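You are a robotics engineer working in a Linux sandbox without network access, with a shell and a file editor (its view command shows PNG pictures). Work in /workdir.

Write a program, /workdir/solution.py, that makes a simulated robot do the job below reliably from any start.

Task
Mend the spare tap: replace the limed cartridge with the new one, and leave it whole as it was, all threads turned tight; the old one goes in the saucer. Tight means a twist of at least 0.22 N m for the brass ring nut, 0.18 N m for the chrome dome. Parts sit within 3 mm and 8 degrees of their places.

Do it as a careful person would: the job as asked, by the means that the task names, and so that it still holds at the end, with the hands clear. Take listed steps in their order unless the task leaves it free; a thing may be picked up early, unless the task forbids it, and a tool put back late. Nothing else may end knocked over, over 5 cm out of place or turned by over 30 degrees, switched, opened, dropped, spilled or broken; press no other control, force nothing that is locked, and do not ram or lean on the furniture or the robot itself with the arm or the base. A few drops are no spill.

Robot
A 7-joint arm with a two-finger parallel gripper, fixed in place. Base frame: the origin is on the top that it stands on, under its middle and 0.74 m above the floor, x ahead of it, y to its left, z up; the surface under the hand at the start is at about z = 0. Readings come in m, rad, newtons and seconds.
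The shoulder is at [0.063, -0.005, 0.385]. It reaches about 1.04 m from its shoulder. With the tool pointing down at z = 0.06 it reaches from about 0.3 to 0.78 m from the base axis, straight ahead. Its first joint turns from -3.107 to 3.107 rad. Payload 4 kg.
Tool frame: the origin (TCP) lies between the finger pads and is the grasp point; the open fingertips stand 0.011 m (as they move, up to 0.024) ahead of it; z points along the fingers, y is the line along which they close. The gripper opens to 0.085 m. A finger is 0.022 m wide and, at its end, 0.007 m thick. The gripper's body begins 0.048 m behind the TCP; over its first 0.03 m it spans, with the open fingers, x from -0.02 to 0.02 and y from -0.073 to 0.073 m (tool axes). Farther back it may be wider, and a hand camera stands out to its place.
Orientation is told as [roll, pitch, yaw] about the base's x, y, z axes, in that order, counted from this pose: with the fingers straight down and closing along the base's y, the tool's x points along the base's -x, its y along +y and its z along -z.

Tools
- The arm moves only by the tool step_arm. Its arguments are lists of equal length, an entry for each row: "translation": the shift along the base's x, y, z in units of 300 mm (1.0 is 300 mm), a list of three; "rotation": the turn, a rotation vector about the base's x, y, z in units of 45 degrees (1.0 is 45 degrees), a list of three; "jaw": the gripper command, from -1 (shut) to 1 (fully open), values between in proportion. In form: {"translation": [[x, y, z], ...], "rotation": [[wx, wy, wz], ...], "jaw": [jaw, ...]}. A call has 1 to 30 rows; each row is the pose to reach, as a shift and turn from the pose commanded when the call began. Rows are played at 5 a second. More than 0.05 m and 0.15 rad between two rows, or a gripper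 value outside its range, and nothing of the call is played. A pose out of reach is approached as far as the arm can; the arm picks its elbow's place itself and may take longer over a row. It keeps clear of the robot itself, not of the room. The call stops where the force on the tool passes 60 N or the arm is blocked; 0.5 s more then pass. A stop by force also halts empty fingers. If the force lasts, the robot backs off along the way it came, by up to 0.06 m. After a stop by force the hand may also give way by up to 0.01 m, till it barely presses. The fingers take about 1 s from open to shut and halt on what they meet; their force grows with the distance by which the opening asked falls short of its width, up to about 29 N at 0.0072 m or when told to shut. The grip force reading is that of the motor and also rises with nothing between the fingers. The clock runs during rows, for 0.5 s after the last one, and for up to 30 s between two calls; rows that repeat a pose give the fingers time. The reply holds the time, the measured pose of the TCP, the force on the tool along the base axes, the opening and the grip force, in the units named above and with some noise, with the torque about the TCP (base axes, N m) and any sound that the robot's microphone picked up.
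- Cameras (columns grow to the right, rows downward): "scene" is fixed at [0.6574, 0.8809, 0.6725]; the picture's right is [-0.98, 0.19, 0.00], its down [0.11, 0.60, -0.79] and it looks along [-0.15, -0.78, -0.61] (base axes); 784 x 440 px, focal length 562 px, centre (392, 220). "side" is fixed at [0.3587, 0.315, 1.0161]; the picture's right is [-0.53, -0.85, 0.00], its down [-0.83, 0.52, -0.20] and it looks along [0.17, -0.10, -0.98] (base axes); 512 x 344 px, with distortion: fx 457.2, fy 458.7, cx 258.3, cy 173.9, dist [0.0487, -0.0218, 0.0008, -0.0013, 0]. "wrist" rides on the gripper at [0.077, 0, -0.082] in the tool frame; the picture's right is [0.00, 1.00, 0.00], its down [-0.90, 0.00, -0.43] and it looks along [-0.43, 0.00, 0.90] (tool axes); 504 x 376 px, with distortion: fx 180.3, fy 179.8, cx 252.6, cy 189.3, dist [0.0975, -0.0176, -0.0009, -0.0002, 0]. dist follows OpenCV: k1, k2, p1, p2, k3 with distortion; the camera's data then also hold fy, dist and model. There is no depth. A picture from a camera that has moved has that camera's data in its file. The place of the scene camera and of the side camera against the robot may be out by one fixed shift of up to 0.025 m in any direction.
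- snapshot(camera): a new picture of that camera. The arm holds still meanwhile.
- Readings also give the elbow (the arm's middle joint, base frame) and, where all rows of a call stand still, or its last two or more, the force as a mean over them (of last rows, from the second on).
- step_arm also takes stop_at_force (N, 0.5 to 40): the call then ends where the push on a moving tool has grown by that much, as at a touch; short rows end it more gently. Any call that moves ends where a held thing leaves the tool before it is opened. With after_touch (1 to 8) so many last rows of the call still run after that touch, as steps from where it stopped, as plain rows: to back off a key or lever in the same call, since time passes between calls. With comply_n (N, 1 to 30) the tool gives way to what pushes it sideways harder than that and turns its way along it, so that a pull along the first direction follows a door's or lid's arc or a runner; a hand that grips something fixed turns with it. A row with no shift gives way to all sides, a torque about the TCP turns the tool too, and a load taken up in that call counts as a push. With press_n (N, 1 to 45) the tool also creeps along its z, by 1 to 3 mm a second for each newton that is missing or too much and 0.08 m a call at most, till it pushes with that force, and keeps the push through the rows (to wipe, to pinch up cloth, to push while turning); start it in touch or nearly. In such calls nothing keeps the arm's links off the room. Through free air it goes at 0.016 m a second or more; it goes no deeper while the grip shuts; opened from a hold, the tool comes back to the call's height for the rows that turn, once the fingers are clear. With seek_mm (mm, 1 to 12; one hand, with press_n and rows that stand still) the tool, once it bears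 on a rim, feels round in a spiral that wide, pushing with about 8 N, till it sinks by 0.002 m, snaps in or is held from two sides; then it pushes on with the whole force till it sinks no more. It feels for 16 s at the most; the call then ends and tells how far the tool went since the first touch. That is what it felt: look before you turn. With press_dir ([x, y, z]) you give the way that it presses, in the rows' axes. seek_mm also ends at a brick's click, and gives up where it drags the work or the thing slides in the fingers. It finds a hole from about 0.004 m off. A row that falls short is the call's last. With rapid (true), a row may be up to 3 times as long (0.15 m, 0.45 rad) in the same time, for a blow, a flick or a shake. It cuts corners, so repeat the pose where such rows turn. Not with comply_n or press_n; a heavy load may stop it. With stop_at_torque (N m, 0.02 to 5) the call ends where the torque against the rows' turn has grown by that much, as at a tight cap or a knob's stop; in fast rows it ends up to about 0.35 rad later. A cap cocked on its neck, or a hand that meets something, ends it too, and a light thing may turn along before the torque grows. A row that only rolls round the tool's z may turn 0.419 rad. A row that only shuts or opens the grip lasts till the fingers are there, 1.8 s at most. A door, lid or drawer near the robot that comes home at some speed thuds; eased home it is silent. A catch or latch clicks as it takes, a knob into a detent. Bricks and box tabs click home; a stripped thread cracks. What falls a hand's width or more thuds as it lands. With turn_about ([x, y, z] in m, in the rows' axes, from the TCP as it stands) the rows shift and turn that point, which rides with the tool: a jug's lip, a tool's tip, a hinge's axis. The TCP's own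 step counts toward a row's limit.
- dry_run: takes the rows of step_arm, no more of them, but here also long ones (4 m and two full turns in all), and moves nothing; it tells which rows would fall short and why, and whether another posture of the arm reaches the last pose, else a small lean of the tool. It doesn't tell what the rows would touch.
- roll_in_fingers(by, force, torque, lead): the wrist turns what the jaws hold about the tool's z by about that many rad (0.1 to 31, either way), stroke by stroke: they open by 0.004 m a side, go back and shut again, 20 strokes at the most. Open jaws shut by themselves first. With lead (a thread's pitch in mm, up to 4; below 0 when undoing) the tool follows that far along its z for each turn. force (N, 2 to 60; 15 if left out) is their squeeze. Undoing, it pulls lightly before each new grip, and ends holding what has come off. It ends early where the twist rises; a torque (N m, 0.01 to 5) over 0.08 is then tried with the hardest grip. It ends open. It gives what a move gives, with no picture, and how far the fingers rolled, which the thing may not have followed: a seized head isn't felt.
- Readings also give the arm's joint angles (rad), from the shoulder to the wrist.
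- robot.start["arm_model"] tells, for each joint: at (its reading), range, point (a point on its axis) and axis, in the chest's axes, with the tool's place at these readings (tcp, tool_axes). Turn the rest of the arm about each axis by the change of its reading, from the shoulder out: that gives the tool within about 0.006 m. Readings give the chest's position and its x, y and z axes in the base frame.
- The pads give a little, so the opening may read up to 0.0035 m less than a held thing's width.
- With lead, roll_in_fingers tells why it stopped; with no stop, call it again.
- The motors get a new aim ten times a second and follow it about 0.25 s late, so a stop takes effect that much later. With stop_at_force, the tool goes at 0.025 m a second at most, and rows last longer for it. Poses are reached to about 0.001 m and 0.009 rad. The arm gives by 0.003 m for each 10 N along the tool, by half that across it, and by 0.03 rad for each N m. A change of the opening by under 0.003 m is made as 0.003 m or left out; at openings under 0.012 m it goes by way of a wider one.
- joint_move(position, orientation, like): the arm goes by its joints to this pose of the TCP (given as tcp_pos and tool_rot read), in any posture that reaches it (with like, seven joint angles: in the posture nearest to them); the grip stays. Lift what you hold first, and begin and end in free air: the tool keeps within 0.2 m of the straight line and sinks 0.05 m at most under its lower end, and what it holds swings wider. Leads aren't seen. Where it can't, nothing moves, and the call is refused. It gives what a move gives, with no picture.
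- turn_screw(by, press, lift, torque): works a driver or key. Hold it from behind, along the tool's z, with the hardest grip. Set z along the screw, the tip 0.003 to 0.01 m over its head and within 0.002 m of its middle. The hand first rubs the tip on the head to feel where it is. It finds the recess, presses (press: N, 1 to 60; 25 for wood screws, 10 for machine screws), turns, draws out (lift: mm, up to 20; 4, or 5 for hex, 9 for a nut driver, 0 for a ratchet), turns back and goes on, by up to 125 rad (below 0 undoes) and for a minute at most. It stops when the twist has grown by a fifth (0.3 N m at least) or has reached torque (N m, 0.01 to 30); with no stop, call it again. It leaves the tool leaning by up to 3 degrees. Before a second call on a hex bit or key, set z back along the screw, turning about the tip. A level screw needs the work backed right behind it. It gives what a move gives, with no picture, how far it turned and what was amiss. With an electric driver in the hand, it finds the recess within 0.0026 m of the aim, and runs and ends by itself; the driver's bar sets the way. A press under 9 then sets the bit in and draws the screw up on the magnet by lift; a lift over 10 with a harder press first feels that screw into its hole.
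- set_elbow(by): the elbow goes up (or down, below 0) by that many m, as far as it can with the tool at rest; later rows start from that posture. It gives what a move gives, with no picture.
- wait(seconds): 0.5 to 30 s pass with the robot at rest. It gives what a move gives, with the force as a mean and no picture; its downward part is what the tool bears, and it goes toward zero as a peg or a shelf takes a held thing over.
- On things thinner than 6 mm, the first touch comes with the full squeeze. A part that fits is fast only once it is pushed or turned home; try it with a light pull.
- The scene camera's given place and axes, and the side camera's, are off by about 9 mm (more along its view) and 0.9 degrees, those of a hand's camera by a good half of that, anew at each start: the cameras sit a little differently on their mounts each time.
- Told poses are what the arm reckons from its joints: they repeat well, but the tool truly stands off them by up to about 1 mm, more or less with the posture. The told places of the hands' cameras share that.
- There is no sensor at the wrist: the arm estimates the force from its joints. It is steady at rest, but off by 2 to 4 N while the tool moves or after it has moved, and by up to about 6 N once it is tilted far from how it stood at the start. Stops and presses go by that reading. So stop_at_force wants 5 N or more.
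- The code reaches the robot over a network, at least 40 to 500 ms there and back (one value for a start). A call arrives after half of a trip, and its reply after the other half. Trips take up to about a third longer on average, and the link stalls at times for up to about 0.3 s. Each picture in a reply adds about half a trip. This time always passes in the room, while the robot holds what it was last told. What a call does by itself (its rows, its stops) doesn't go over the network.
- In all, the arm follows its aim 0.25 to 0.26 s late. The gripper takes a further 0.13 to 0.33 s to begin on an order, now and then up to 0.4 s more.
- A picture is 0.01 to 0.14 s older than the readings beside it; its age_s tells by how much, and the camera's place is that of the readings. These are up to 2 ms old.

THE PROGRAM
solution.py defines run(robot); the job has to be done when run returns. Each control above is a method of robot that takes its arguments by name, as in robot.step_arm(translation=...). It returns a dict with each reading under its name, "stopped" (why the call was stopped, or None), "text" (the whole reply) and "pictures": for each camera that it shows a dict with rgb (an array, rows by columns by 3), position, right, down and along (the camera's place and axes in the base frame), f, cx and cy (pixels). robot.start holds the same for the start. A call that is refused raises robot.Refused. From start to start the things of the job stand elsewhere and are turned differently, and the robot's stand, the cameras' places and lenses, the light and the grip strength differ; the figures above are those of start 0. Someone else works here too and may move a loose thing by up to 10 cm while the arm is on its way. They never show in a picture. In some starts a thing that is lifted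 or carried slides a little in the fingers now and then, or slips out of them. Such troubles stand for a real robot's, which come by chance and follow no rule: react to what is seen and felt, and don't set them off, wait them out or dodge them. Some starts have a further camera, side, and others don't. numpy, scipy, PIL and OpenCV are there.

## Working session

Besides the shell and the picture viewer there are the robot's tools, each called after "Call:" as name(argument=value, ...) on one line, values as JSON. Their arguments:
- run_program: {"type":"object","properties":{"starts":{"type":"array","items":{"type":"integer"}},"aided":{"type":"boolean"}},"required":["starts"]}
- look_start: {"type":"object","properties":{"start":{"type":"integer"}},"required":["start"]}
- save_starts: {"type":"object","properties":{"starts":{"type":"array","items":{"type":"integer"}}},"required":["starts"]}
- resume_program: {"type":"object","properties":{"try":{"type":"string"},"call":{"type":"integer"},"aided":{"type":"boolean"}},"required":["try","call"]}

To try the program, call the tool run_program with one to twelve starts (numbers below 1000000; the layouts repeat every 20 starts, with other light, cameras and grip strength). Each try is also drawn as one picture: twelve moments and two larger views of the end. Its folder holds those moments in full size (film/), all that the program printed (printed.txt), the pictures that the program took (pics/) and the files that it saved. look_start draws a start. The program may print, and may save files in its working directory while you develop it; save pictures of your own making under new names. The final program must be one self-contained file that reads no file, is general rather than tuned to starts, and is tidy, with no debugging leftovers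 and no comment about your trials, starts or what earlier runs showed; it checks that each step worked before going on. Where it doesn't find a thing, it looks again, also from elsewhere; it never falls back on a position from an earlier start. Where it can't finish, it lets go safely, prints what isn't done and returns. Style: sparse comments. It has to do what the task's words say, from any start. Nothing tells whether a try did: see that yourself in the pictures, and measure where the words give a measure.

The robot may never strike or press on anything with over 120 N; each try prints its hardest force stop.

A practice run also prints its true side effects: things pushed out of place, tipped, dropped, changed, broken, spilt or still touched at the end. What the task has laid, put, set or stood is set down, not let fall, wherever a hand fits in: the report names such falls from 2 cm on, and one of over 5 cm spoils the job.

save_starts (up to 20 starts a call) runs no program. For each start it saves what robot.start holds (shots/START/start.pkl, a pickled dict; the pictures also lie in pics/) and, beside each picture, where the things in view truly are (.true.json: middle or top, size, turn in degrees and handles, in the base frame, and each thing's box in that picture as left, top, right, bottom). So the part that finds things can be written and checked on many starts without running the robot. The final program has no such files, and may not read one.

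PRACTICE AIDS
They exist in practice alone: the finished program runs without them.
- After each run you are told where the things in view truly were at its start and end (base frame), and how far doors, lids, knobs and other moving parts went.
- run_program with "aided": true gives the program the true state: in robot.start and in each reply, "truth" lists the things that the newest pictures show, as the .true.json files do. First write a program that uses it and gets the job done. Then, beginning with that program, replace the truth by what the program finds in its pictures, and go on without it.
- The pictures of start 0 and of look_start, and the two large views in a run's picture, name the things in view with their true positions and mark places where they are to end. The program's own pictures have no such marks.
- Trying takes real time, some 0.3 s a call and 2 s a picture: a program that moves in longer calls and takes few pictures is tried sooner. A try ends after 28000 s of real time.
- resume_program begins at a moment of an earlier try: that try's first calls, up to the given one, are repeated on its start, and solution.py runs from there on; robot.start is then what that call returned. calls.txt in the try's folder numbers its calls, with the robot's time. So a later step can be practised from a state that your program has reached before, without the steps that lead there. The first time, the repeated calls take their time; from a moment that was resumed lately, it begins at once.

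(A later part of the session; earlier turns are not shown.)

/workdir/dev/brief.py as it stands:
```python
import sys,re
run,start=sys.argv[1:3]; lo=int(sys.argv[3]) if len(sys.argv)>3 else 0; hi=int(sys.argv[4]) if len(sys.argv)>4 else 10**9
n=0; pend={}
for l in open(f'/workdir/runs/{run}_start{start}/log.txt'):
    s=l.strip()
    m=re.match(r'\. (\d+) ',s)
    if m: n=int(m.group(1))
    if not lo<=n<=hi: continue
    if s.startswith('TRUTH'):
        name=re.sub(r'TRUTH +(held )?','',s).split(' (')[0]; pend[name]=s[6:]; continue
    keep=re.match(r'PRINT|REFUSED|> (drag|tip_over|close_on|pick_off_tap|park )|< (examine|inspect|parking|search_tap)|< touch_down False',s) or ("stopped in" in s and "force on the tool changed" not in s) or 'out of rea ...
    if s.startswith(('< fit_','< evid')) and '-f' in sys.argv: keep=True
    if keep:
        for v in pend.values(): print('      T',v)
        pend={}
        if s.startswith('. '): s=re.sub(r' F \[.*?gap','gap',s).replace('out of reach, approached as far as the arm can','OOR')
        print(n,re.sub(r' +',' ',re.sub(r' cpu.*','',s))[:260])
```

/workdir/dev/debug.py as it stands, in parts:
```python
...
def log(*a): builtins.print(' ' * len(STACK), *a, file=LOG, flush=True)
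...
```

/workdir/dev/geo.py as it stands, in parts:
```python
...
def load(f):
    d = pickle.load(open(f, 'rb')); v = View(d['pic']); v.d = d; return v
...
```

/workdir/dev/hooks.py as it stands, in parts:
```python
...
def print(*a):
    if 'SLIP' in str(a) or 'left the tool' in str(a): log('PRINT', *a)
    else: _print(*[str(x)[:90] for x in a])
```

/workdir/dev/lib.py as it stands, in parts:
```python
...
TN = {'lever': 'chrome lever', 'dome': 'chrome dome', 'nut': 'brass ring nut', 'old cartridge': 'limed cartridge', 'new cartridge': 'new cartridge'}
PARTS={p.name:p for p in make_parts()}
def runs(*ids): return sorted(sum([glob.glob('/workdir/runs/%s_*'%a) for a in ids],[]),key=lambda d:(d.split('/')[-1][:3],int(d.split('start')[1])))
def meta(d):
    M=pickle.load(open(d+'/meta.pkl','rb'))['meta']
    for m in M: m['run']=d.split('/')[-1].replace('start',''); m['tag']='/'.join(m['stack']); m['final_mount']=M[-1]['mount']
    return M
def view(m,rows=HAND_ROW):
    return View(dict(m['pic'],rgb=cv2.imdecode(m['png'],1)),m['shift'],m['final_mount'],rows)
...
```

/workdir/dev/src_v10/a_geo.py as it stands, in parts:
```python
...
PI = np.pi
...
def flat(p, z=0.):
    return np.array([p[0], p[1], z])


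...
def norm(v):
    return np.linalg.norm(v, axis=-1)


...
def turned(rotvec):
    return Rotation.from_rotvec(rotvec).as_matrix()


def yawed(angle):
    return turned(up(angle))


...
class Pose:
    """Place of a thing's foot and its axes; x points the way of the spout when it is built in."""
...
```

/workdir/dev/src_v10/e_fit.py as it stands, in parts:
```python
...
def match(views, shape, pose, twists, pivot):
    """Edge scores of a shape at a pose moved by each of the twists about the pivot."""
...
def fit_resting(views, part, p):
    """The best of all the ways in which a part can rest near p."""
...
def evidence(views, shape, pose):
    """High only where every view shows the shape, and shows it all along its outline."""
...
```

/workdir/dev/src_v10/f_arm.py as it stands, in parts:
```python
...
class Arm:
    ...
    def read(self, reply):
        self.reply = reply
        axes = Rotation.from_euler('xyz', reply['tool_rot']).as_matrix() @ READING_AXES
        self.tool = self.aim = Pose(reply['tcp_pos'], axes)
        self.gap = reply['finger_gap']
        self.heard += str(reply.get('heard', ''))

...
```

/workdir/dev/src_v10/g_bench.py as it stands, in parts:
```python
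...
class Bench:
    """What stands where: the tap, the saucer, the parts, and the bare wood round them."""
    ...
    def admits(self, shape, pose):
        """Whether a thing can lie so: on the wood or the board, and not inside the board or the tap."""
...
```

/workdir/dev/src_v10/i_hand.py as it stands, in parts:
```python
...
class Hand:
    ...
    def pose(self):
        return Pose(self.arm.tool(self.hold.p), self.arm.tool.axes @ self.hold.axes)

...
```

```bash
cd /workdir; sed -n 915,1012p runs/054_start199/log.txt | grep -v "^ *pic" | sed 's/q7.*el -\?[0-9.]*//' | cut -c1-230; python3 dev/brief.py 054 199 760 1200 | cut -c1-150 | grep -v "< parking\|< inspect" | head -90
```

```text
    TRUTH held new cartridge ([0.431, 0.274, 0.194], 22.0, 0)
    . 523 step_arm  t 1474.8 [0.4278, 0.2724, 0.2348] F [0.4, 0.7, -0.5] Tz -0.2 gap 0.0088  
    > see_foot ()
     fit (1.2400 P(0.4283 0.2726 0.1604 y-158.6 t0))
    < see_foot 0.1603 cpu 0.1
    TRUTH held new cartridge ([0.431, 0.273, 0.18], 22.0, 0)
    . 525 step_arm  t 1476.8 [0.4282, 0.2724, 0.2204] F [-0.7, 0.5, -0.3] Tz -0.01 gap 0.0088  
   < bring 0.1805 cpu 0.1
   TRUTH held new cartridge ([0.432, 0.274, 0.139], 22.0, 1)
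   . 526 step_arm {'stop_at_force': 6.0} t 1479.8 [0.4287, 0.2727, 0.1798] F [-0.3, 0.6, 1.0] Tz 0.03 gap 0.0088  stopped in row 3: the force on the tool changed by as much as was asked; the commanded pose now lies on the row's li
   . 527 step_arm {'stop_at_force': 6.0} t 1481.2 [0.4287, 0.2727, 0.1798] F [-0.3, 0.4, 0.2] Tz -0.02 gap 0.0088  stopped in row 2: the force on the tool changed by as much as was asked; the commanded pose now lies on the row's l
   > see_foot ()
    fit (1.0483 P(0.4294 0.2731 0.1065 y-158.8 t0))
   < see_foot 0.1064 cpu 0.1
  > release ()
   . 529 step_arm  t 1484.0 [0.4287, 0.2727, 0.1798] F [-0.6, 0.1, -0.2] Tz -0.03 gap 0.0341  
   . 530 step_arm  t 1485.5 [0.4289, 0.2729, 0.1828] F [-0.4, 0.9, -1.0] Tz -0.05 gap 0.0341  
   . 531 step_arm  t 1487.6 [0.4291, 0.2729, 0.2234] F [-0.4, 0.1, -0.5] Tz -0.02 gap 0.0341  
 > put_on ( nut)
  > find_tap ()
   > fit_board ( P(0.4104 0.2657 0.0000 y-158.7 t0) 0.0100)
    . 532 step_arm  t 1489.0 [0.4286, 0.2732, 0.24] F [-0.7, -0.3, -0.9] Tz -0.18 gap 0.0341  
    . 533 step_arm  t 1490.7 [0.355, 0.223, 0.24] F [0.5, 0.4, 1.1] Tz -0.08 gap 0.0341  
   < fit_board (P(0.4100 0.2656 0.0000 y-158.3 t0) [0.2257 0.4151 0.0912 0.275 ]) cpu 0.2
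  < find_tap P(0.4287 0.2726 0.0000 y-158.3 t0) cpu 0.2
  > confirm_cartridge ()
   > shows_in_tap ( new cartridge)
    . 535 step_arm  t 1492.8 [0.3728, 0.23, 0.2397] F [0.4, -0.2, -0.4] Tz -0.06 gap 0.0341  
    . 536 step_arm {'stop_at_force': 8.0} t 1494.1 [0.3733, 0.2307, 0.235] F [0.6, -0.2, 0.9] Tz 0.09 gap 0.0341  
   < shows_in_tap True cpu 0.0
  > take ( nut)
   > fetch ( nut)
    > inspect ( nut)
     . 538 step_arm  t 1498.6 [0.379, 0.0861, 0.2348] F [-0.8, -0.2, 0.7] Tz -0.18 gap 0.0341  
     . 539 step_arm {'stop_at_force': 8.0} t 1506.6 [0.3789, 0.0861, 0.064] F [-0.3, 0.2, 1.7] Tz -0.17 gap 0.0341  
     fit (2.0063 P(0.4082 0.0221 0.0000 y165.0 t0))
    < inspect True cpu 0.2
   > grasp ( nut G(0.4082 0.0221 0.0235 h5.28 l0.00 o0.073 b0.00))
    > close_on ( nut G(0.4082 0.0221 0.0235 h5.28 l0.00 o0.073 b0.00) 0.0380)
     . 541 step_arm  t 1509.0 [0.4085, 0.0217, 0.0641] F [-2.0, 0.1, 0.7] Tz -0.17 gap 0.0733  
     . 542 step_arm {'stop_at_force': 8.0} t 1510.2 [0.4084, 0.0217, 0.0611] F [-2.0, -0.1, 0.5] Tz -0.01 gap 0.0733  
     . 543 step_arm {'stop_at_force': 6.0} t 1512.9 [0.4083, 0.0223, 0.0233] F [-0.4, 1.0, 1.1] Tz 0.0 gap 0.0733  
     TRUTH  brass ring nut ([0.408, 0.023, 0.01], -53.0, 0)
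     . 544 step_arm  t 1515.0 [0.4083, 0.0223, 0.0235] F [-0.7, 0.9, 1.2] Tz -0.01 gap 0.0481  
   > lift ()
    TRUTH held brass ring nut ([0.408, 0.022, 0.019], -53.0, 0)
    . 545 step_arm  t 1517.7 [0.4085, 0.0221, 0.0322] F [-0.5, 0.5, -0.3] Tz -0.12 gap 0.0481  
    TRUTH held brass ring nut ([0.408, 0.023, 0.221], -53.0, 0)
    . 546 step_arm  t 1520.0 [0.4082, 0.0224, 0.235] F [-0.2, -0.6, -0.1] Tz -0.02 gap 0.0481  
  > insert ( nut)
   > bring ( [0.4287 0.2726 0.124 ] 0.6000 0.0000 0.0400)
    TRUTH held brass ring nut ([0.428, 0.272, 0.221], 39.0, 0)
    . 547 step_arm  t 1523.8 [0.4284, 0.2724, 0.2346] F [-0.3, -0.1, 0.5] Tz -0.15 gap 0.0481  
    > see_foot ()
     fit (0.7815 P(0.4287 0.2725 0.2159 y-103.2 t0))
    < see_foot 0.2158 cpu 0.1
    TRUTH held brass ring nut ([0.429, 0.272, 0.169], 39.0, 0)
    . 549 step_arm  t 1526.0 [0.429, 0.2726, 0.1827] F [-0.2, -0.2, 0.2] Tz 0.14 gap 0.0481  
   < bring 0.1427 cpu 0.1
   TRUTH held brass ring nut ([0.429, 0.273, 0.145], 37.0, 11)
   . 550 step_arm {'stop_at_force': 6.0} t 1528.4 [0.4292, 0.2735, 0.1588] F [0.5, 0.4, 0.2] Tz 0.07 gap 0.0481  stopped in row 2: the force on the tool changed by as much as was asked; the commanded pose now lies on the row's lin
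   . 551 step_arm {'stop_at_force': 6.0} t 1529.9 [0.4297, 0.2727, 0.1583] F [0.5, 0.1, 1.0] Tz -0.02 gap 0.0476  stopped in row 1: the force on the tool changed by as much as was asked; the commanded pose now lies on the row's li
   > see_foot ()
    fit (0.6868 P(0.4299 0.2729 0.1231 y-102.8 t0))
   < see_foot 0.1230 cpu 0.1
  > tighten ( nut)
   > grip_afresh ( 0.1505)
    TRUTH held brass ring nut ([0.429, 0.273, 0.145], 37.0, 15)
    . 553 step_arm  t 1532.6 [0.429, 0.272, 0.1583] F [0.5, 0.0, 0.8] Tz 0.07 gap 0.066  
    . 554 step_arm  t 1534.0 [0.4286, 0.2729, 0.1504] F [0.1, -0.1, 1.0] Tz 0.1 gap 0.066  
    . 555 step_arm  t 1536.1 [0.4286, 0.2726, 0.1503] F [0.2, -0.3, 1.2] Tz 0.11 gap 0.0476  
   . 556 step_arm {'stop_at_force': 6.0} t 1537.4 [0.4286, 0.2726, 0.1502] F [0.0, -0.3, 2.1] Tz -0.06 gap 0.0476  stopped in row 2: the force on the tool changed by as much as was asked; the commanded pose now lies on the row's l
   TRUTH  new cartridge ([0.433, 0.275, 0.139], 17.0, 0)
   TRUTH held brass ring nut ([0.435, 0.275, 0.145], -176.0, 19)
   . 557 roll_in_fingers {'by': 25, 'force': 30, 'lead': 1.5, 'torque': 0.3} t 1606.0 [0.4316, 0.275, 0.1509] F [-0.4, -0.2, 0.5] Tz -0.02 gap 0.0707  fingers rolled: 16.232 // strokes: 6
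   . 558 roll_in_fingers {'by': 25, 'force': 30, 'lead': 1.5, 'torque': 0.3} t 1669.2 [0.4318, 0.2755, 0.1512] F [-0.4, -0.2, -0.6] Tz -0.06 gap 0.0707  fingers rolled: 12.566 // strokes: 5
   TRUTH held brass ring nut ([0.434, 0.275, 0.145], -178.0, 19)
   . 559 roll_in_fingers {'by': 25, 'force': 30, 'lead': 1.5, 'torque': 0.3} t 1732.4 [0.4311, 0.2744, 0.1499] F [-0.8, 1.7, -0.5] Tz -0.01 gap 0.0707  fingers rolled: 12.566 // strokes: 5
   . 560 roll_in_fingers {'by': 25, 'force': 30, 'lead': 1.5, 'torque': 0.3} t 1796.8 [0.4314, 0.2748, 0.1502] F [-1.0, 1.0, -1.3] Tz -0.01 gap 0.0707  fingers rolled: 12.566 // strokes: 5
   TRUTH held brass ring nut ([0.435, 0.275, 0.145], 179.0, 20)
   . 561 roll_in_fingers {'by': 25, 'force': 30, 'lead': 1.5, 'torque': 0.3} t 1860.2 [0.4313, 0.2748, 0.1504] F [-0.2, -0.5, 0.9] Tz -0.02 gap 0.0707  fingers rolled: 12.566 // strokes: 5
   . 562 roll_in_fingers {'by': 25, 'force': 30, 'lead': 1.5, 'torque': 0.3} t 1923.7 [0.4317, 0.2746, 0.1505] F [-1.0, 1.5, 1.2] Tz 0.04 gap 0.0707  fingers rolled: 12.566 // strokes: 5
   TRUTH held brass ring nut ([0.435, 0.276, 0.145], -172.0, 21)
   . 563 roll_in_fingers {'by': 25, 'force': 30, 'lead': 1.5, 'torque': 0.3} t 1987.2 [0.4315, 0.2751, 0.1507] F [-1.4, 1.9, 1.0] Tz -0.02 gap 0.0707  fingers rolled: 12.392 // strokes: 5
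   . 564 roll_in_fingers {'by': 25, 'force': 30, 'lead': 1.5, 'torque': 0.3} t 2051.2 [0.4304, 0.2748, 0.1521] F [-1.2, 0.4, 0.3] Tz -0.07 gap 0.0707  fingers rolled: 12.566 // strokes: 5
   TRUTH held brass ring nut ([0.435, 0.275, 0.145], -170.0, 21)
   . 565 roll_in_fingers {'by': 25, 'force': 30, 'lead': 1.5, 'torque': 0.3} t 2115.2 [0.4317, 0.2746, 0.1531] F [-1.4, -0.4, -0.2] Tz -0.05 gap 0.0707  fingers rolled: 12.566 // strokes: 5
   . 566 roll_in_fingers {'by': 25, 'force': 30, 'lead': 1.5, 'torque': 0.3} t 2178.4 [0.4312, 0.2748, 0.1538] F [-0.7, -1.1, 0.5] Tz -0.03 gap 0.0707  fingers rolled: 12.566 // strokes: 5
 PRINT fit the nut: the nut does not turn tight
 > let_go ()
764 < examine ()
774 < examine (lever)
774 > drag ( G(0.3896 0.4136 0.0656 h0.90 l0.80 o0.000 b0.00) G(0.3353 0.3879 0.0656 h0.90 l0.80 o0.000 b0.00))
      T  chrome lever ([0.44, 0.422, 0.016], 176.0, 90)
797 < examine (lever)
797 > drag ( G(0.3981 0.4099 0.0656 h1.19 l0.80 o0.000 b0.00) G(0.3539 0.3693 0.0656 h1.19 l0.80 o0.000 b0.00))
      T  chrome lever ([0.449, 0.423, 0.016], 174.0, 90)
820 < examine (lever)
820 > drag ( G(0.4187 0.4172 0.0656 h2.68 l0.80 o0.000 b0.00) G(0.3644 0.3916 0.0656 h2.68 l0.80 o0.000 b0.00))
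      T  chrome lever ([0.45, 0.42, 0.016], 174.0, 90)
844 < examine (lever)
844 > drag ( G(0.4050 0.4115 0.0656 h0.88 l0.80 o0.000 b0.00) G(0.3508 0.3858 0.0656 h0.88 l0.80 o0.000 b0.00))
      T  chrome lever ([0.454, 0.421, 0.016], 173.0, 90)
867 < examine (lever)
867 > drag ( G(0.4238 0.4156 0.0656 h2.67 l0.80 o0.000 b0.00) G(0.3695 0.3900 0.0656 h2.67 l0.80 o0.000 b0.00))
      T  chrome lever ([0.459, 0.423, 0.016], 174.0, 90)
891 < examine (lever)
891 > drag ( G(0.4139 0.4140 0.0656 h0.87 l0.80 o0.000 b0.00) G(0.3596 0.3883 0.0656 h0.87 l0.80 o0.000 b0.00))
      T  chrome lever ([0.464, 0.422, 0.016], 175.0, 90)
914 < examine (lever)
914 > drag ( G(0.4345 0.4146 0.0656 h2.66 l0.80 o0.000 b0.00) G(0.3802 0.3890 0.0656 h2.66 l0.80 o0.000 b0.00))
      T  chrome lever ([0.468, 0.42, 0.016], 173.0, 90)
938 < examine (lever)
938 > drag ( G(0.4165 0.4111 0.0632 h0.55 l1.00 o0.000 b0.00) G(0.3622 0.3855 0.0632 h0.55 l1.00 o0.000 b0.00))
      T  chrome lever ([0.47, 0.42, 0.016], 173.0, 90)
961 < examine (lever)
961 > drag ( G(0.4192 0.4113 0.0632 h0.55 l1.00 o0.000 b0.00) G(0.3649 0.3856 0.0632 h0.55 l1.00 o0.000 b0.00))
      T  chrome lever ([0.474, 0.423, 0.016], 175.0, 90)
984 < examine (lever)
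984 > drag ( G(0.4290 0.4141 0.0656 h0.85 l0.80 o0.000 b0.00) G(0.3748 0.3884 0.0656 h0.85 l0.80 o0.000 b0.00))
      T  chrome lever ([0.478, 0.421, 0.016], 174.0, 90)
999 PRINT fit the lever: the lever does not come to stand
1010 < examine (lever)
1010 > drag ( G(0.4478 0.4141 0.0656 h2.64 l0.80 o0.000 b0.00) G(0.3935 0.3885 0.0656 h2.64 l0.80 o0.000 b0.00))
      T  chrome lever ([0.484, 0.422, 0.016], 174.0, 90)
1033 < examine (lever)
1033 > drag ( G(0.4517 0.4137 0.0656 h2.33 l0.80 o0.000 b0.00) G(0.3974 0.3880 0.0656 h2.33 l0.80 o0.000 b0.00))
      T  chrome lever ([0.489, 0.421, 0.016], 173.0, 90)
1057 < examine (lever)
1057 > drag ( G(0.4441 0.4133 0.0656 h0.83 l0.80 o0.000 b0.00) G(0.3898 0.3876 0.0656 h0.83 l0.80 o0.000 b0.00))
      T  chrome lever ([0.498, 0.423, 0.016], 175.0, 90)
1080 < examine (lever)
1080 > drag ( G(0.4686 0.4104 0.0632 h2.32 l1.00 o0.000 b0.00) G(0.5181 0.3765 0.0632 h2.32 l1.00 o0.000 b0.00))
      T  chrome lever ([0.549, 0.39, 0.016], 175.0, 90)
1103 < examine (lever)
1103 > drag ( G(0.5132 0.3790 0.0656 h1.91 l0.80 o0.000 b0.00) G(0.5628 0.3451 0.0656 h1.91 l0.80 o0.000 b0.00))
      T  chrome lever ([0.596, 0.359, 0.016], 177.0, 90)
1131 < examine (lever)
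1131 > close_on ( lever G(0.5571 0.3562 0.0470 h-0.05 l0.00 o0.045 b0.00) 0.2350)
1137 > tip_over ( G(0.5551 0.3161 0.0395 h-0.05 l0.00 o0.045 b0.87) G(0.5532 0.2761 0.0475 h-0.05 l0.00 o0.045 b0.87))
      T  chrome lever ([0.594, 0.329, 0.016], -168.0, 0)
1157 < examine (lever)
1157 > close_on ( lever G(0.5569 0.3203 0.0260 h0.61 l0.00 o0.062 b0.00) 0.2350)
      T held chrome lever ([0.594, 0.329, 0.226], -168.0, 0)
1163 > park ( 0.0000 ())
      T held chrome lever ([0.527, 0.119, 0.016], 173.0, 0)
1183 < examine (lever)
1192 > close_on ( lever G(0.4891 0.1228 0.0240 h-0.34 l0.00 o0.067 b0.00) 0.0380)
```

```bash
cd /workdir; grep -n "< find_tap\|< calibrate\|TRUTH.*tap body\|< fit_board\|TRUTH  chrome dome" runs/054_start199/log.txt | cut -c1-150 | head -50; for s in 180 181 182 183 185 187 190 191 193 195; do echo $s $(grep "TRUTH  chrome dome" runs/054_start$s/log.txt | head -1 | grep -o "\[.*\]") $(grep "< find_tap" runs/054_start$s/log.txt | grep -o "P([-0-9. ]*" | cut -c3-16 | sed -n '1p;3p;6p;$p' | tr '\n' '|'); done; cat dev/pics.py; grep -n "^ *pic" runs/054_start191/log.txt | awk -F: '$1>1216 && $1<1236'
```

```text
1: TRUTH  spare tap body ([0.388, 0.257, 0.067], 21.0, 0)
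3: TRUTH  chrome dome ([0.431, 0.274, 0.137], 21.0, 0)
56:    < calibrate ([ 0.0018  0.0079  0.0102  0.0011 -0.0053 -0.0029] [0.4302 0.2733 0.    ] [0.1784 0.4217 0.4565 0.738  0.534  0.2239 0.5233 0.214 ]
57:   < calibrate_on P(0.4302 0.2733 0.0000 y-158.5 t0) cpu 0.4
63:    < fit_board (P(0.4115 0.2663 0.0000 y-158.5 t0) [0.1932 0.4082 0.12   0.2747]) cpu 0.1
95:    < fit_board (P(0.4112 0.2656 0.0000 y-158.4 t0) [0.2006 0.4097 0.089  0.2858]) cpu 0.1
96:   < find_tap P(0.4299 0.2726 0.0000 y-158.4 t0) cpu 0.1
145:     < fit_board (P(0.4105 0.2659 0.0000 y-158.4 t0) [0.2478 0.3695 0.0854 0.2793]) cpu 0.1
146:    < find_tap P(0.4292 0.2728 0.0000 y-158.4 t0) cpu 0.1
364:     < fit_board (P(0.4110 0.2660 0.0000 y-158.6 t0) [0.2223 0.415  0.0966 0.2941]) cpu 0.1
365:    < find_tap P(0.4297 0.2729 0.0000 y-158.6 t0) cpu 0.1
452:     < fit_board (P(0.4110 0.2659 0.0000 y-158.5 t0) [0.2332 0.4085 0.0849 0.2809]) cpu 0.1
453:    < find_tap P(0.4297 0.2728 0.0000 y-158.5 t0) cpu 0.1
552:    < fit_board (P(0.4114 0.2662 0.0000 y-158.6 t0) [0.2202 0.4089 0.0792 0.2605]) cpu 0.1
553:   < find_tap P(0.4301 0.2732 0.0000 y-158.6 t0) cpu 0.1
679:    < fit_board (P(0.4110 0.2664 0.0000 y-158.6 t0) [0.2259 0.4144 0.0888 0.2923]) cpu 0.1
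680:   < find_tap P(0.4297 0.2733 0.0000 y-158.6 t0) cpu 0.1
826:    < fit_board (P(0.4102 0.2660 0.0000 y-158.6 t0) [0.2146 0.4105 0.0889 0.2753]) cpu 0.2
827:   < find_tap P(0.4290 0.2729 0.0000 y-158.6 t0) cpu 0.2
889:   < fit_board (P(0.4104 0.2657 0.0000 y-158.7 t0) [0.2089 0.4067 0.0927 0.2821]) cpu 0.1
890:  < find_tap P(0.4291 0.2726 0.0000 y-158.7 t0) cpu 0.1
941:   < fit_board (P(0.4100 0.2656 0.0000 y-158.3 t0) [0.2257 0.4151 0.0912 0.275 ]) cpu 0.2
942:  < find_tap P(0.4287 0.2726 0.0000 y-158.3 t0) cpu 0.2
1025:     < fit_board (P(0.4100 0.2656 0.0000 y-158.3 t0) [0.2108 0.4242 0.0978 0.2724]) cpu 0.1
1026:    < find_tap P(0.4287 0.2726 0.0000 y-158.3 t0) cpu 0.1
1087:   < fit_board (P(0.4106 0.2658 0.0000 y-158.5 t0) [0.2308 0.4069 0.0888 0.3014]) cpu 0.1
1088:  < find_tap P(0.4293 0.2728 0.0000 y-158.5 t0) cpu 0.1
1178:   < fit_board (P(0.4102 0.2655 0.0000 y-158.6 t0) [0.2168 0.4128 0.0958 0.2824]) cpu 0.1
1179:  < find_tap P(0.4290 0.2724 0.0000 y-158.6 t0) cpu 0.1
1260:   < fit_board (P(0.4096 0.2653 0.0000 y-158.5 t0) [0.219  0.4157 0.0857 0.2871]) cpu 0.1
1261:  < find_tap P(0.4283 0.2723 0.0000 y-158.5 t0) cpu 0.1
1349:      < fit_board (P(0.4102 0.2658 0.0000 y-158.6 t0) [0.2296 0.4132 0.091  0.2819]) cpu 0.1
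1350:     < find_tap P(0.4290 0.2728 0.0000 y-158.6 t0) cpu 0.1
2013:   < fit_board (P(0.4101 0.2657 0.0000 y-158.8 t0) [0.2179 0.4175 0.1102 0.2783]) cpu 0.1
2014:  < find_tap P(0.4289 0.2726 0.0000 y-158.8 t0) cpu 0.1
2077:    < fit_board (P(0.4100 0.2653 0.0000 y-158.8 t0) [0.1967 0.4151 0.0984 0.3025]) cpu 0.1
2078:   < find_tap P(0.4288 0.2722 0.0000 y-158.8 t0) cpu 0.2
180 [0.498, 0.194, 0.137] 0.4987 0.1932 |0.4984 0.1932 |0.4988 0.1925 |0.4986 0.1926 |
181 [0.428, -0.094, 0.137] 0.4280 -0.0947|0.4282 -0.0947|0.4283 -0.0945|0.4283 -0.0948|
182 [0.576, 0.066, 0.137] 0.5760 0.0659 |0.5757 0.0662 |0.5760 0.0661 |0.5759 0.0662 |
183 [0.543, 0.063, 0.137] 0.5422 0.0630 |0.5419 0.0629 |0.5419 0.0630 |0.5422 0.0630 |
185 [0.032, 0.454, 0.137] 0.0323 0.4555 |0.0323 0.4557 |0.0323 0.4558 |0.0326 0.4553 |
187 [0.47, 0.239, 0.137] 0.4701 0.2388 |0.4693 0.2378 |0.4694 0.2384 |0.4695 0.2384 |
190 [0.553, 0.164, 0.137] 0.5526 0.1631 |0.5527 0.1632 |0.5524 0.1631 |0.5524 0.1632 |
191 [0.493, 0.194, 0.137] 0.4938 0.1944 |0.4934 0.1937 |0.4936 0.1945 |0.4936 0.1941 |
193 [0.556, 0.189, 0.137] 0.5562 0.1891 |0.5563 0.1891 |0.5563 0.1895 |0.5564 0.1894 |
195 [0.44, 0.088, 0.137] 0.4402 0.0890 |0.4397 0.0885 |0.4399 0.0881 |0.4398 0.0890 |
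exec(open('/workdir/dev/lib.py').read())
d='/workdir/runs/%s_start%s'%tuple(sys.argv[1:3]); M=meta(d)
ims=[]
for k in sys.argv[3:]:
    m=M[int(k)-1]; im=cv2.imdecode(m['png'],1)[:,:,::-1].copy(); cv2.putText(im,k+' '+m['tag'][-30:],(3,14),0,.45,(0,255,255)); ims.append(im)
tile(ims,3)
1219:      pic 111
1223:      pic 112
1227:      pic 113
```

```bash
cd /workdir; python3 dev/pics.py 054 191 111 112 113; sed -n 1216,1234p runs/054_start191/log.txt | grep "fit_\|evid" ; sed -n 1922,1945p runs/054_start191/log.txt | grep "fit_\|evid"
```

```text
      < fit_resting (0.4809 P(0.3978 0.0978 0.0244 y-120.3 t176)) cpu 18.1
      < fit_resting (0.5188 P(0.3761 0.0963 0.0265 y-25.0 t90)) cpu 4.6
      < fit_resting (0.5690 P(0.3761 0.1000 0.0232 y-30.2 t90)) cpu 4.6
      < fit_resting (0.7707 P(0.4052 0.1129 0.0170 y-123.2 t90)) cpu 5.2
      < fit_resting (0.7707 P(0.4052 0.1129 0.0170 y-123.2 t90)) cpu 5.3
      < evidence 0.7096 cpu 0.0
      < fit_resting (0.4960 P(0.3967 0.1002 0.0244 y-118.2 t176)) cpu 18.4
      < fit_resting (0.5226 P(0.3918 0.0941 0.0000 y3.2 t0)) cpu 4.1
      < fit_resting (0.6209 P(0.3955 0.0945 0.0232 y150.0 t90)) cpu 3.9
      < fit_resting (0.7914 P(0.4041 0.1133 0.0170 y-121.2 t90)) cpu 4.8
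      < fit_resting (0.7914 P(0.4041 0.1133 0.0170 y-121.2 t90)) cpu 4.5
      < evidence 0.8086 cpu 0.0
```

View /tmp/a.png

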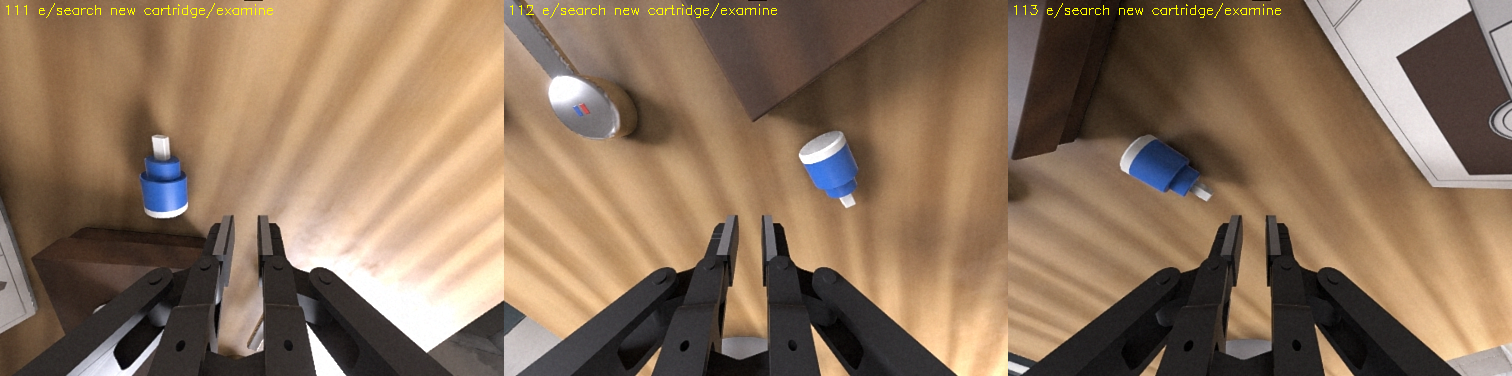

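```bash
cd /workdir; cat dev/lib.py | head -40; sed -n 1,30p dev/t_rest.py; sed -n 1,30p dev/scores.py
```

```text
import sys,glob,pickle,os,json
for f in sorted(glob.glob('/workdir/dev/src/*.py')): exec(open(f).read())
np.set_printoptions(precision=2, suppress=True, linewidth=200)
def show(v, curves, centre, half=60, sc=6, gain=1.0, col=(0,255,0), txt=''):
    u = v.pixel(centre).round().astype(int); x0, y0 = np.clip(u - half,-190,560)
    im = cv2.copyMakeBorder(v.rgb, 300, 300, 300, 300, 0)[y0 + 300:y0 + 300 + 2 * half, x0 + 300:x0 + 300 + 2 * half]
    im = cv2.resize(np.clip(im * float(gain), 0, 255).astype(np.uint8), None, fx=sc, fy=sc, interpolation=cv2.INTER_CUBIC)[:, :, ::-1].copy()
    for cv in curves:
        for p in (v.pixel(cv) - [x0, y0] + .5) * sc - .5:
            cv2.circle(im, tuple(map(int, np.round(p))), 1, col, -1)
    if txt: cv2.putText(im,txt,(3,14),0,.45,(0,255,255),1)
    return im
def tile(ims, cols, out='/tmp/a.png'):
    h = max(i.shape[0] for i in ims); w = max(i.shape[1] for i in ims)
    M = np.zeros((h * ((len(ims) + cols - 1) // cols), w * cols, 3), np.uint8)
    for k, i in enumerate(ims): M[k // cols * h:k // cols * h + i.shape[0], k % cols * w:k % cols * w + i.shape[1]] = i
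    cv2.imwrite(out, M)
def over(v,shape,pose): return pose(shape.outline(pose.local(v.camera.p))[0])
def oldrun(d,mount=np.zeros(6)):
    F=sorted(glob.glob(d+'/*.pkl')); D=[pickle.load(open(f,'rb')) for f in F]
    sh=np.mean([View(x['pic']).tool().p-x['p'] for x in D],0); out={}
    for f,x in zip(F,D):
        v=View(x['pic'],sh,mount); v.d=x; out[f.split('/')[-1][3:-4]]=v
    return out

TN = {'lever': 'chrome lever', 'dome': 'chrome dome', 'nut': 'brass ring nut', 'old cartridge': 'limed cartridge', 'new cartridge': 'new cartridge'}
PARTS={p.name:p for p in make_parts()}
def runs(*ids): return sorted(sum([glob.glob('/workdir/runs/%s_*'%a) for a in ids],[]),key=lambda d:(d.split('/')[-1][:3],int(d.split('start')[1])))
def meta(d):
    M=pickle.load(open(d+'/meta.pkl','rb'))['meta']
    for m in M: m['run']=d.split('/')[-1].replace('start',''); m['tag']='/'.join(m['stack']); m['final_mount']=M[-1]['mount']
    return M
def view(m,rows=HAND_ROW):
    return View(dict(m['pic'],rgb=cv2.imdecode(m['png'],1)),m['shift'],m['final_mount'],rows)
def true_pose(m,name):
    """upright only"""
    t=m['truth'][TN[name]]; y=np.radians(t['yaw']); c=np.array(t['centre']); h=PARTS[name].height
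    c=c+{'lever':.0365,'new cartridge':-.0012,'old cartridge':-.0012}.get(name,0)*way(y)
    return Pose(c-up(h/2),y+PI), t.get('tilt') or 0
def true_tap(m):
exec(open('/workdir/dev/lib.py').read())
import time
def rests(part):
    I=np.eye(3); out=[('up',I)]
    if part.name=='lever':
        out+=[('inv',turned([0,PI-.07,0]))]+[('side',turned([0,.14,0])@turned([s*PI/2,0,0])) for s in (1,-1)]
    else:
        out+=[('side',turned([0,PI/2,0]))]
        if part.pitch: out+=[('inv',turned([0,PI,0]))]
    return out
def rest_pose(part,p,axes):
    pts=part.shape.points; mid=(pts.min(0)+pts.max(0))/2
    return Pose(p-flat(axes@mid)-up((pts@axes.T)[:,2].min()),axes),mid
def classify(views,part,p):
    res=[]
    for name,R in rests(part):
        round_=part.name!='lever' and name!='side'
        c=[]
        for yaw in ([0.] if round_ else np.arange(24)*PI/12):
            P,mid=rest_pose(part,p,yawed(yaw)@R)
            tw=lattice(steps(.036,.003),steps(.036,.003),[0.],[0.],[0.],[0.] if round_ else [-.087,0,.087])
            s=match(views,part.shape,P,tw,P(mid)); b=tw[s.argmax()]
            c.append((s.max(),rest_pose(part,p+b[:3],yawed(yaw+b[5])@R)[0]))
        c.sort(key=lambda o:-o[0])
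        r=[fit(views,part.shape,P,LEVEL+TURNING,[(.003,.0015)]*2+[(0 if round_ else .09,.03)],mid) for _,P in c[:4]]
        res.append((*best(r),name))
    return sorted(res,key=lambda o:-o[0])
if __name__=='__main__':
  ims=[]
  for d in runs(*sys.argv[1:]):
import sys,re,glob,ast,numpy as np
TN={'lever':'chrome lever','dome':'chrome dome','nut':'brass ring nut','old cartridge':'limed cartridge','new cartridge':'new cartridge'}
res={}
for d in sorted(sum([glob.glob('runs/%s_*'%a) for a in sys.argv[1:]],[])):
    T={}; cur=None; fits=[]; npic=0
    for l in open(d+'/log.txt'):
        m=re.match(r' *TRUTH (held)? ?(.*?) (\(.*\))$',l)
        if m: T[m[2].strip()]=ast.literal_eval(m[3])
        if '> examine' in l: fits=[]; npic=0
        if re.match(r' *pic ',l): npic+=1
        m=re.match(r' *< fit_resting \(([\d.]+) P\((\S+) (\S+) (\S+) y(\S+) t(\d+)',l)
        if m: fits.append([float(x) for x in m.groups()])
        m=re.match(r' *< examine (.*) cpu',l)
        if m and fits:
            f=max(fits); t=T.get(TN[m[1]])
            if not t: continue
            dist=np.hypot(f[1]-t[0][0],f[2]-t[0][1]); ok=dist<(.05 if m[1] in('lever',) or 'cart' in m[1] else .03) and abs(f[5]-t[2])<25
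            res.setdefault((m[1],int(round(f[5]/90)*90),ok),[]).append((round(f[0],2),npic))
for k in sorted(res): v=sorted(res[k]); print(k,len(v),' '.join('%.2f%s'%(s,'' if n==3 else '/%d'%n) for s,n in (v[:9] if k[2] else v[-9:])), 'med %.2f'%np.median([s for s,n in v]))
```

```bash
cd /workdir; nproc; cat > dev/t_key.py <<'EOF'
exec(open('/workdir/dev/lib.py').read())
import re, multiprocessing as mp
def cases(d):
    try: M=meta(d)
    except Exception: return []
    out=[]; cur=None
    for l in open(d+'/log.txt'):
        m=re.match(r' *> examine \( *\[ *(\S+) +(\S+)',l)
        if m: cur=[np.array([float(m[1]),float(m[2]),0.]),[]]
        m=re.match(r' *pic (\d+)',l)
        if m and cur: cur[1].append(M[int(m[1])-1])
        if '< examine' in l and cur:
            if len(cur[1])>1:
                for name in ('new cartridge','old cartridge'):
                    t=cur[1][-1]['truth'].get(TN[name])
                    if t and TN[name] in cur[1][-1]['seen'] and norm(flat(np.array(t['centre']))-cur[0])<.035 and (t.get('tilt') or 0)>60 and t['centre'][2]<.022: out.append((name,cur[0],cur[1],t))
            cur=None
    return out
def one(c):
    name,p,ms,t=c; views=[view(m) for m in ms]; part=PARTS[name]; r=[]
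    for rests in ([turned([0,PI/2,0])],[turned([0,-PI/2,0])]):
        part.rests=rests; s,pose=fit_resting(views,part,p)
        r.append('s %.2f ev %.2f err %.1f'%(s,evidence(views,part.shape,pose),1000*norm(flat(pose(part.shape.middle)-t['centre']))))
    return '%s %s z %.3f t %d | %s | %s'%(ms[0]['run'],name[:3],t['centre'][2],t['tilt'],*r)
C=sum([cases(d) for d in runs(*['%03d'%k for k in range(28,55)])],[])
print(len(C))
with mp.Pool(4) as P: print('\n'.join(P.map(one,C[-60:])))
EOF
OMP_NUM_THREADS=1 timeout 560 python3 dev/t_key.py
```

```text
2
78
033_77 new z 0.017 t 90 | s 0.88 ev 1.01 err 1.9 | s 0.84 ev 0.94 err 2.5
033_77 new z 0.017 t 90 | s 0.99 ev 1.20 err 0.2 | s 0.81 ev 0.73 err 1.4
033_77 new z 0.017 t 90 | s 1.05 ev 1.42 err 1.4 | s 1.03 ev 1.11 err 1.0
033_77 new z 0.016 t 90 | s 0.91 ev 1.08 err 3.1 | s 0.82 ev 0.86 err 5.0
033_77 new z 0.017 t 90 | s 0.97 ev 1.11 err 3.3 | s 0.87 ev 0.95 err 5.7
033_77 new z 0.017 t 90 | s 0.99 ev 1.18 err 1.8 | s 0.85 ev 0.98 err 3.0
034_83 old z 0.017 t 90 | s 0.63 ev 0.67 err 0.6 | s 0.59 ev 0.50 err 0.7
034_83 old z 0.016 t 90 | s 0.65 ev 0.52 err 2.2 | s 0.59 ev 0.53 err 1.3
034_83 old z 0.017 t 90 | s 0.64 ev 0.59 err 1.1 | s 0.64 ev 0.51 err 1.0
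034_83 old z 0.017 t 90 | s 0.71 ev 0.79 err 1.9 | s 0.61 ev 0.58 err 2.8
034_84 old z 0.017 t 90 | s 0.57 ev 0.55 err 1.9 | s 0.53 ev 0.41 err 1.1
034_84 old z 0.016 t 90 | s 0.57 ev 0.51 err 1.6 | s 0.44 ev 0.32 err 0.2
034_84 old z 0.017 t 90 | s 0.63 ev 0.58 err 1.6 | s 0.49 ev 0.33 err 2.4
034_86 old z 0.017 t 90 | s 0.63 ev 0.62 err 1.0 | s 0.53 ev 0.42 err 2.0
034_90 old z 0.017 t 90 | s 0.62 ev 0.65 err 2.2 | s 0.51 ev 0.38 err 2.6
036_80 old z 0.018 t 90 | s 0.61 ev 0.61 err 1.7 | s 0.56 ev 0.57 err 0.8
036_80 old z 0.018 t 90 | s 0.83 ev 0.78 err 2.0 | s 0.75 ev 0.62 err 3.2
036_80 old z 0.019 t 90 | s 0.64 ev 0.60 err 2.2 | s 0.57 ev 0.51 err 0.7
036_80 old z 0.019 t 90 | s 0.79 ev 0.79 err 1.9 | s 0.76 ev 0.70 err 2.7
036_80 old z 0.019 t 90 | s 0.80 ev 0.85 err 1.7 | s 0.78 ev 0.76 err 1.3
036_80 old z 0.019 t 90 | s 0.70 ev 0.70 err 1.2 | s 0.63 ev 0.59 err 0.7
036_80 new z 0.018 t 90 | s 0.89 ev 1.08 err 1.1 | s 0.81 ev 0.89 err 1.7
036_80 new z 0.018 t 90 | s 0.89 ev 1.07 err 1.3 | s 0.81 ev 0.84 err 2.7
036_83 old z 0.017 t 90 | s 0.63 ev 0.63 err 1.3 | s 0.64 ev 0.61 err 1.7
036_83 old z 0.017 t 90 | s 0.63 ev 0.59 err 2.6 | s 0.56 ev 0.43 err 3.0
036_83 old z 0.018 t 90 | s 0.61 ev 0.60 err 2.5 | s 0.58 ev 0.48 err 1.8
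036_83 old z 0.017 t 90 | s 0.70 ev 0.75 err 1.0 | s 0.57 ev 0.41 err 1.4
036_83 old z 0.017 t 90 | s 0.71 ev 0.73 err 0.8 | s 0.63 ev 0.61 err 1.1
036_83 old z 0.017 t 90 | s 0.71 ev 0.65 err 2.1 | s 0.72 ev 0.64 err 1.8
036_83 new z 0.019 t 90 | s 0.72 ev 0.81 err 0.6 | s 0.71 ev 0.76 err 1.1
036_83 new z 0.018 t 90 | s 0.81 ev 1.07 err 2.2 | s 0.68 ev 0.66 err 2.0
036_83 new z 0.018 t 90 | s 0.80 ev 1.07 err 2.2 | s 0.67 ev 0.72 err 1.6
036_83 new z 0.018 t 90 | s 0.82 ev 1.09 err 2.5 | s 0.67 ev 0.69 err 2.3
036_83 new z 0.018 t 90 | s 0.89 ev 1.08 err 2.8 | s 0.80 ev 0.74 err 1.6
036_83 new z 0.017 t 90 | s 0.77 ev 1.00 err 1.7 | s 0.71 ev 0.75 err 1.9
036_83 new z 0.017 t 90 | s 0.78 ev 0.83 err 1.2 | s 0.74 ev 0.80 err 0.4
036_86 old z 0.019 t 90 | s 0.78 ev 1.03 err 0.7 | s 0.67 ev 0.67 err 1.3
036_86 old z 0.018 t 90 | s 0.87 ev 0.90 err 1.2 | s 0.71 ev 0.68 err 2.1
036_92 new z 0.018 t 90 | s 0.90 ev 1.13 err 2.6 | s 0.79 ev 0.73 err 2.0
036_92 new z 0.018 t 90 | s 0.87 ev 1.04 err 2.4 | s 0.66 ev 0.42 err 2.7
036_92 new z 0.018 t 90 | s 0.86 ev 1.09 err 1.3 | s 0.73 ev 0.56 err 2.2
036_92 new z 0.018 t 90 | s 0.90 ev 1.16 err 1.2 | s 0.76 ev 0.74 err 1.9
036_94 old z 0.017 t 90 | s 0.59 ev 0.63 err 1.0 | s 0.60 ev 0.57 err 1.0
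036_94 new z 0.017 t 90 | s 0.88 ev 1.14 err 0.9 | s 0.72 ev 0.77 err 1.1
036_94 new z 0.016 t 90 | s 0.87 ev 1.18 err 0.6 | s 0.78 ev 0.78 err 0.6
054_180 new z 0.019 t 90 | s 0.85 ev 0.93 err 0.3 | s 0.77 ev 0.74 err 1.2
054_180 new z 0.019 t 90 | s 0.98 ev 1.37 err 0.6 | s 0.73 ev 0.65 err 1.2
054_181 new z 0.017 t 90 | s 0.84 ev 1.09 err 1.6 | s 0.83 ev 0.84 err 1.9
054_181 new z 0.017 t 90 | s 0.84 ev 0.97 err 1.1 | s 0.71 ev 0.53 err 2.3
054_191 old z 0.018 t 90 | s 0.89 ev 1.05 err 2.3 | s 0.86 ev 0.94 err 0.7
054_191 old z 0.018 t 90 | s 0.88 ev 1.03 err 2.4 | s 0.87 ev 0.96 err 0.7
054_191 old z 0.016 t 90 | s 0.81 ev 0.90 err 1.7 | s 0.74 ev 0.84 err 0.2
054_191 old z 0.019 t 90 | s 0.88 ev 1.11 err 0.9 | s 0.82 ev 1.03 err 1.5
054_191 old z 0.019 t 90 | s 0.91 ev 0.95 err 0.8 | s 0.76 ev 0.75 err 0.3
054_191 old z 0.019 t 90 | s 0.67 ev 0.57 err 0.5 | s 0.63 ev 0.53 err 0.6
054_191 new z 0.019 t 90 | s 0.78 ev 0.78 err 1.6 | s 1.09 ev 1.53 err 0.8
054_191 new z 0.019 t 90 | s 0.80 ev 0.76 err 1.7 | s 1.10 ev 1.52 err 0.8
054_191 new z 0.019 t 90 | s 0.76 ev 0.78 err 1.8 | s 1.11 ev 1.53 err 0.9
054_191 new z 0.019 t 90 | s 0.79 ev 0.84 err 1.5 | s 1.10 ev 1.54 err 0.9
054_191 new z 0.017 t 90 | s 0.96 ev 1.13 err 1.1 | s 0.84 ev 0.93 err 0.5
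```

```bash
cd /workdir; python3 - <<'EOF'
s=open('dev/t_key.py').read()
s=s.replace("for rests in ([turned([0,PI/2,0])],[turned([0,-PI/2,0])]):","for rests in [[turned([0,PI/2,0])@yawed(k*PI/3)] for k in range(6)]:")
s=s.replace("r.append('s %.2f ev %.2f err %.1f'%(s,evidence(views,part.shape,pose),1000*norm(flat(pose(part.shape.middle)-t['centre']))))","r.append('%.2f/%.2f'%(s,evidence(views,part.shape,pose)))")
s=s.replace("t %d | %s | %s'%(ms[0]['run'],name[:3],t['centre'][2],t['tilt'],*r)","| %s'%(ms[0]['run'],name[:3],t['centre'][2],'  '.join(r))")
s=s.replace("Pool(4)","Pool(2)").replace("C[-60:]","C[-60::2]")
open('dev/t_key2.py','w').write(s)
EOF
OMP_NUM_THREADS=1 timeout 570 python3 dev/t_key2.py
```

```text
78
033_77 new z 0.017 | 0.88/1.01  0.87/1.04  0.95/1.16  0.84/0.94  0.92/1.14  0.93/1.11
033_77 new z 0.017 | 1.05/1.42  1.05/1.36  1.13/1.60  1.03/1.11  1.10/1.44  1.08/1.41
033_77 new z 0.017 | 0.97/1.11  0.93/1.15  1.03/1.34  0.87/0.95  0.96/1.26  0.96/1.18
034_83 old z 0.017 | 0.63/0.67  0.62/0.71  0.67/0.78  0.59/0.50  0.64/0.74  0.65/0.73
034_83 old z 0.017 | 0.64/0.59  0.60/0.50  0.61/0.53  0.64/0.51  0.66/0.55  0.59/0.54
034_84 old z 0.017 | 0.57/0.55  0.57/0.58  0.59/0.59  0.53/0.41  0.64/0.68  0.57/0.54
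034_84 old z 0.017 | 0.63/0.58  0.62/0.59  0.64/0.62  0.49/0.33  0.62/0.60  0.62/0.55
034_90 old z 0.017 | 0.62/0.65  0.59/0.55  0.65/0.68  0.51/0.38  0.61/0.59  0.60/0.61
036_80 old z 0.018 | 0.83/0.78  0.96/1.20  0.91/1.10  0.75/0.62  0.90/1.08  0.88/1.04
036_80 old z 0.019 | 0.79/0.79  0.87/0.91  0.89/1.12  0.76/0.70  0.83/0.96  0.87/1.09
036_80 old z 0.019 | 0.70/0.70  0.73/0.76  0.79/0.85  0.63/0.59  0.73/0.76  0.77/0.80
036_80 new z 0.018 | 0.89/1.07  1.09/1.63  0.96/1.41  0.81/0.84  1.02/1.52  0.91/1.21
036_83 old z 0.017 | 0.63/0.59  0.69/0.70  0.68/0.67  0.56/0.43  0.71/0.78  0.67/0.62
036_83 old z 0.017 | 0.70/0.75  0.72/0.78  0.71/0.77  0.57/0.41  0.73/0.84  0.66/0.64
036_83 old z 0.017 | 0.71/0.65  0.71/0.67  0.77/0.78  0.72/0.64  0.73/0.75  0.76/0.72
036_83 new z 0.018 | 0.81/1.07  0.87/1.18  0.85/1.22  0.68/0.66  0.90/1.25  0.81/1.06
036_83 new z 0.018 | 0.82/1.09  0.88/1.11  0.86/1.23  0.67/0.69  0.91/1.25  0.83/1.08
036_83 new z 0.017 | 0.77/1.00  0.75/0.97  0.87/1.28  0.71/0.75  0.78/1.13  0.84/1.20
036_86 old z 0.019 | 0.78/1.03  0.72/0.88  0.77/1.03  0.67/0.67  0.76/0.99  0.74/0.96
036_92 new z 0.018 | 0.90/1.13  1.04/1.36  0.91/1.09  0.79/0.73  0.99/1.31  0.87/0.98
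036_92 new z 0.018 | 0.86/1.09  0.87/1.09  0.98/1.39  0.73/0.56  0.90/1.17  0.96/1.29
036_94 old z 0.017 | 0.59/0.63  0.61/0.60  0.62/0.63  0.60/0.57  0.64/0.72  0.59/0.61
036_94 new z 0.016 | 0.87/1.18  0.90/1.25  0.99/1.47  0.78/0.78  0.94/1.39  0.91/1.20
054_180 new z 0.019 | 0.98/1.37  0.92/1.24  0.99/1.36  0.73/0.65  0.96/1.36  0.93/1.18
054_181 new z 0.017 | 0.84/0.97  0.87/1.10  0.93/1.14  0.71/0.53  0.92/1.22  0.90/1.06
054_191 old z 0.018 | 0.88/1.03  0.95/1.14  0.88/1.11  0.87/0.96  0.97/1.25  0.89/1.16
054_191 old z 0.019 | 0.88/1.11  0.87/1.03  0.79/0.83  0.82/1.03  0.90/1.23  0.82/1.00
054_191 old z 0.019 | 0.67/0.57  0.65/0.60  0.75/0.66  0.63/0.53  0.67/0.61  0.72/0.62
054_191 new z 0.019 | 0.80/0.76  0.82/0.81  0.82/0.78  1.10/1.52  0.84/0.86  0.79/0.71
054_191 new z 0.019 | 0.79/0.84  0.80/0.83  0.80/0.81  1.10/1.54  0.83/0.90  0.79/0.78
```

```bash
cd /workdir; cat > dev/t_key3.py <<'EOF'
exec(open('/workdir/dev/lib.py').read())
import re, multiprocessing as mp
def cases(d):
    try: M=meta(d); B=pickle.load(open(d+'/meta.pkl','rb'))
    except Exception: return []
    out=[]; cur=None; seen=[]
    for l in open(d+'/log.txt'):
        m=re.match(r' *> examine \( *\[ *(\S+) +(\S+)',l)
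        if m: cur=[np.array([float(m[1]),float(m[2]),0.]),[]]
        m=re.match(r' *pic (\d+)',l)
        if m and cur: cur[1].append(M[int(m[1])-1])
        if '< examine' in l and cur:
            if len(cur[1])>1 and '< examine ()' in l and all(norm(cur[0]-q)>.02 for q in seen):
                T=cur[1][-1]['truth']; seen.append(cur[0])
                if all(norm(flat(np.array(T[n]['centre']))-cur[0])>.1 or T[n]['centre'][2]>.1 for n in ('new cartridge','limed cartridge') if n in T): out.append((cur[0],cur[1],{k:B[k] for k in ('tap','saucer','bare','middle')}))
            cur=None
    return out
def one(c):
    p,ms,B=c; views=[view(m) for m in ms]; part=PARTS['old cartridge']; r=[]
    b=Bench.__new__(Bench); b.tap=Pose(*B['tap']); b.bare=B['bare']; b.middle=B['middle']
    for rests in ([turned([0,PI/2,0])],[turned([0,PI/2,0])@yawed(k) for k in (2.1,PI,-2.1)]):
        part.rests=rests; s,pose=fit_resting(views,part,p)
        r.append(evidence(views,part.shape,pose)*b.admits(part.shape,pose))
    return (*np.round(r,2),ms[0]['run'],len(ms),p[:2])
C=sum([cases(d) for d in runs(*['%03d'%k for k in range(28,55)])],[])
print(len(C),flush=True)
with mp.Pool(2) as P: R=P.map(one,C[-70:])
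for r in sorted(R,key=lambda r:-r[1])[:16]: print(*r)
EOF
OMP_NUM_THREADS=1 timeout 1500 python3 dev/t_key3.py
```

```text
88
Still running in the background as job /tmp/bash_jobs.1000/a6b800cdfc4f (pid 13816).
```

```bash
cat /tmp/bash_jobs.1000/a6b800cdfc4f/stdout /tmp/bash_jobs.1000/a6b800cdfc4f/stderr
```

```text
88
0.46 0.45 036_86 3 [0.67 0.4 ]
0.42 0.39 036_86 3 [0.61 0.45]
0.0 0.37 036_93 3 [0.6  0.08]
0.26 0.35 045_135 3 [0.56 0.42]
0.35 0.34 054_187 3 [0.21 0.31]
0.3 0.32 041_125 3 [0.21 0.59]
0.23 0.27 045_135 3 [0.62 0.34]
0.28 0.27 045_143 3 [0.4  0.34]
0.24 0.25 041_122 3 [ 0.44 -0.08]
0.22 0.22 037_106 3 [0.53 0.43]
0.27 0.2 038_113 3 [0.42 0.27]
0.2 0.16 041_130 3 [0.43 0.27]
0.27 0.16 045_135 3 [0.59 0.38]
0.18 0.16 054_193 3 [0.49 0.43]
0.16 0.15 041_125 2 [0.13 0.24]
0.11 0.13 054_181 3 [ 0.2 -0.2]
```

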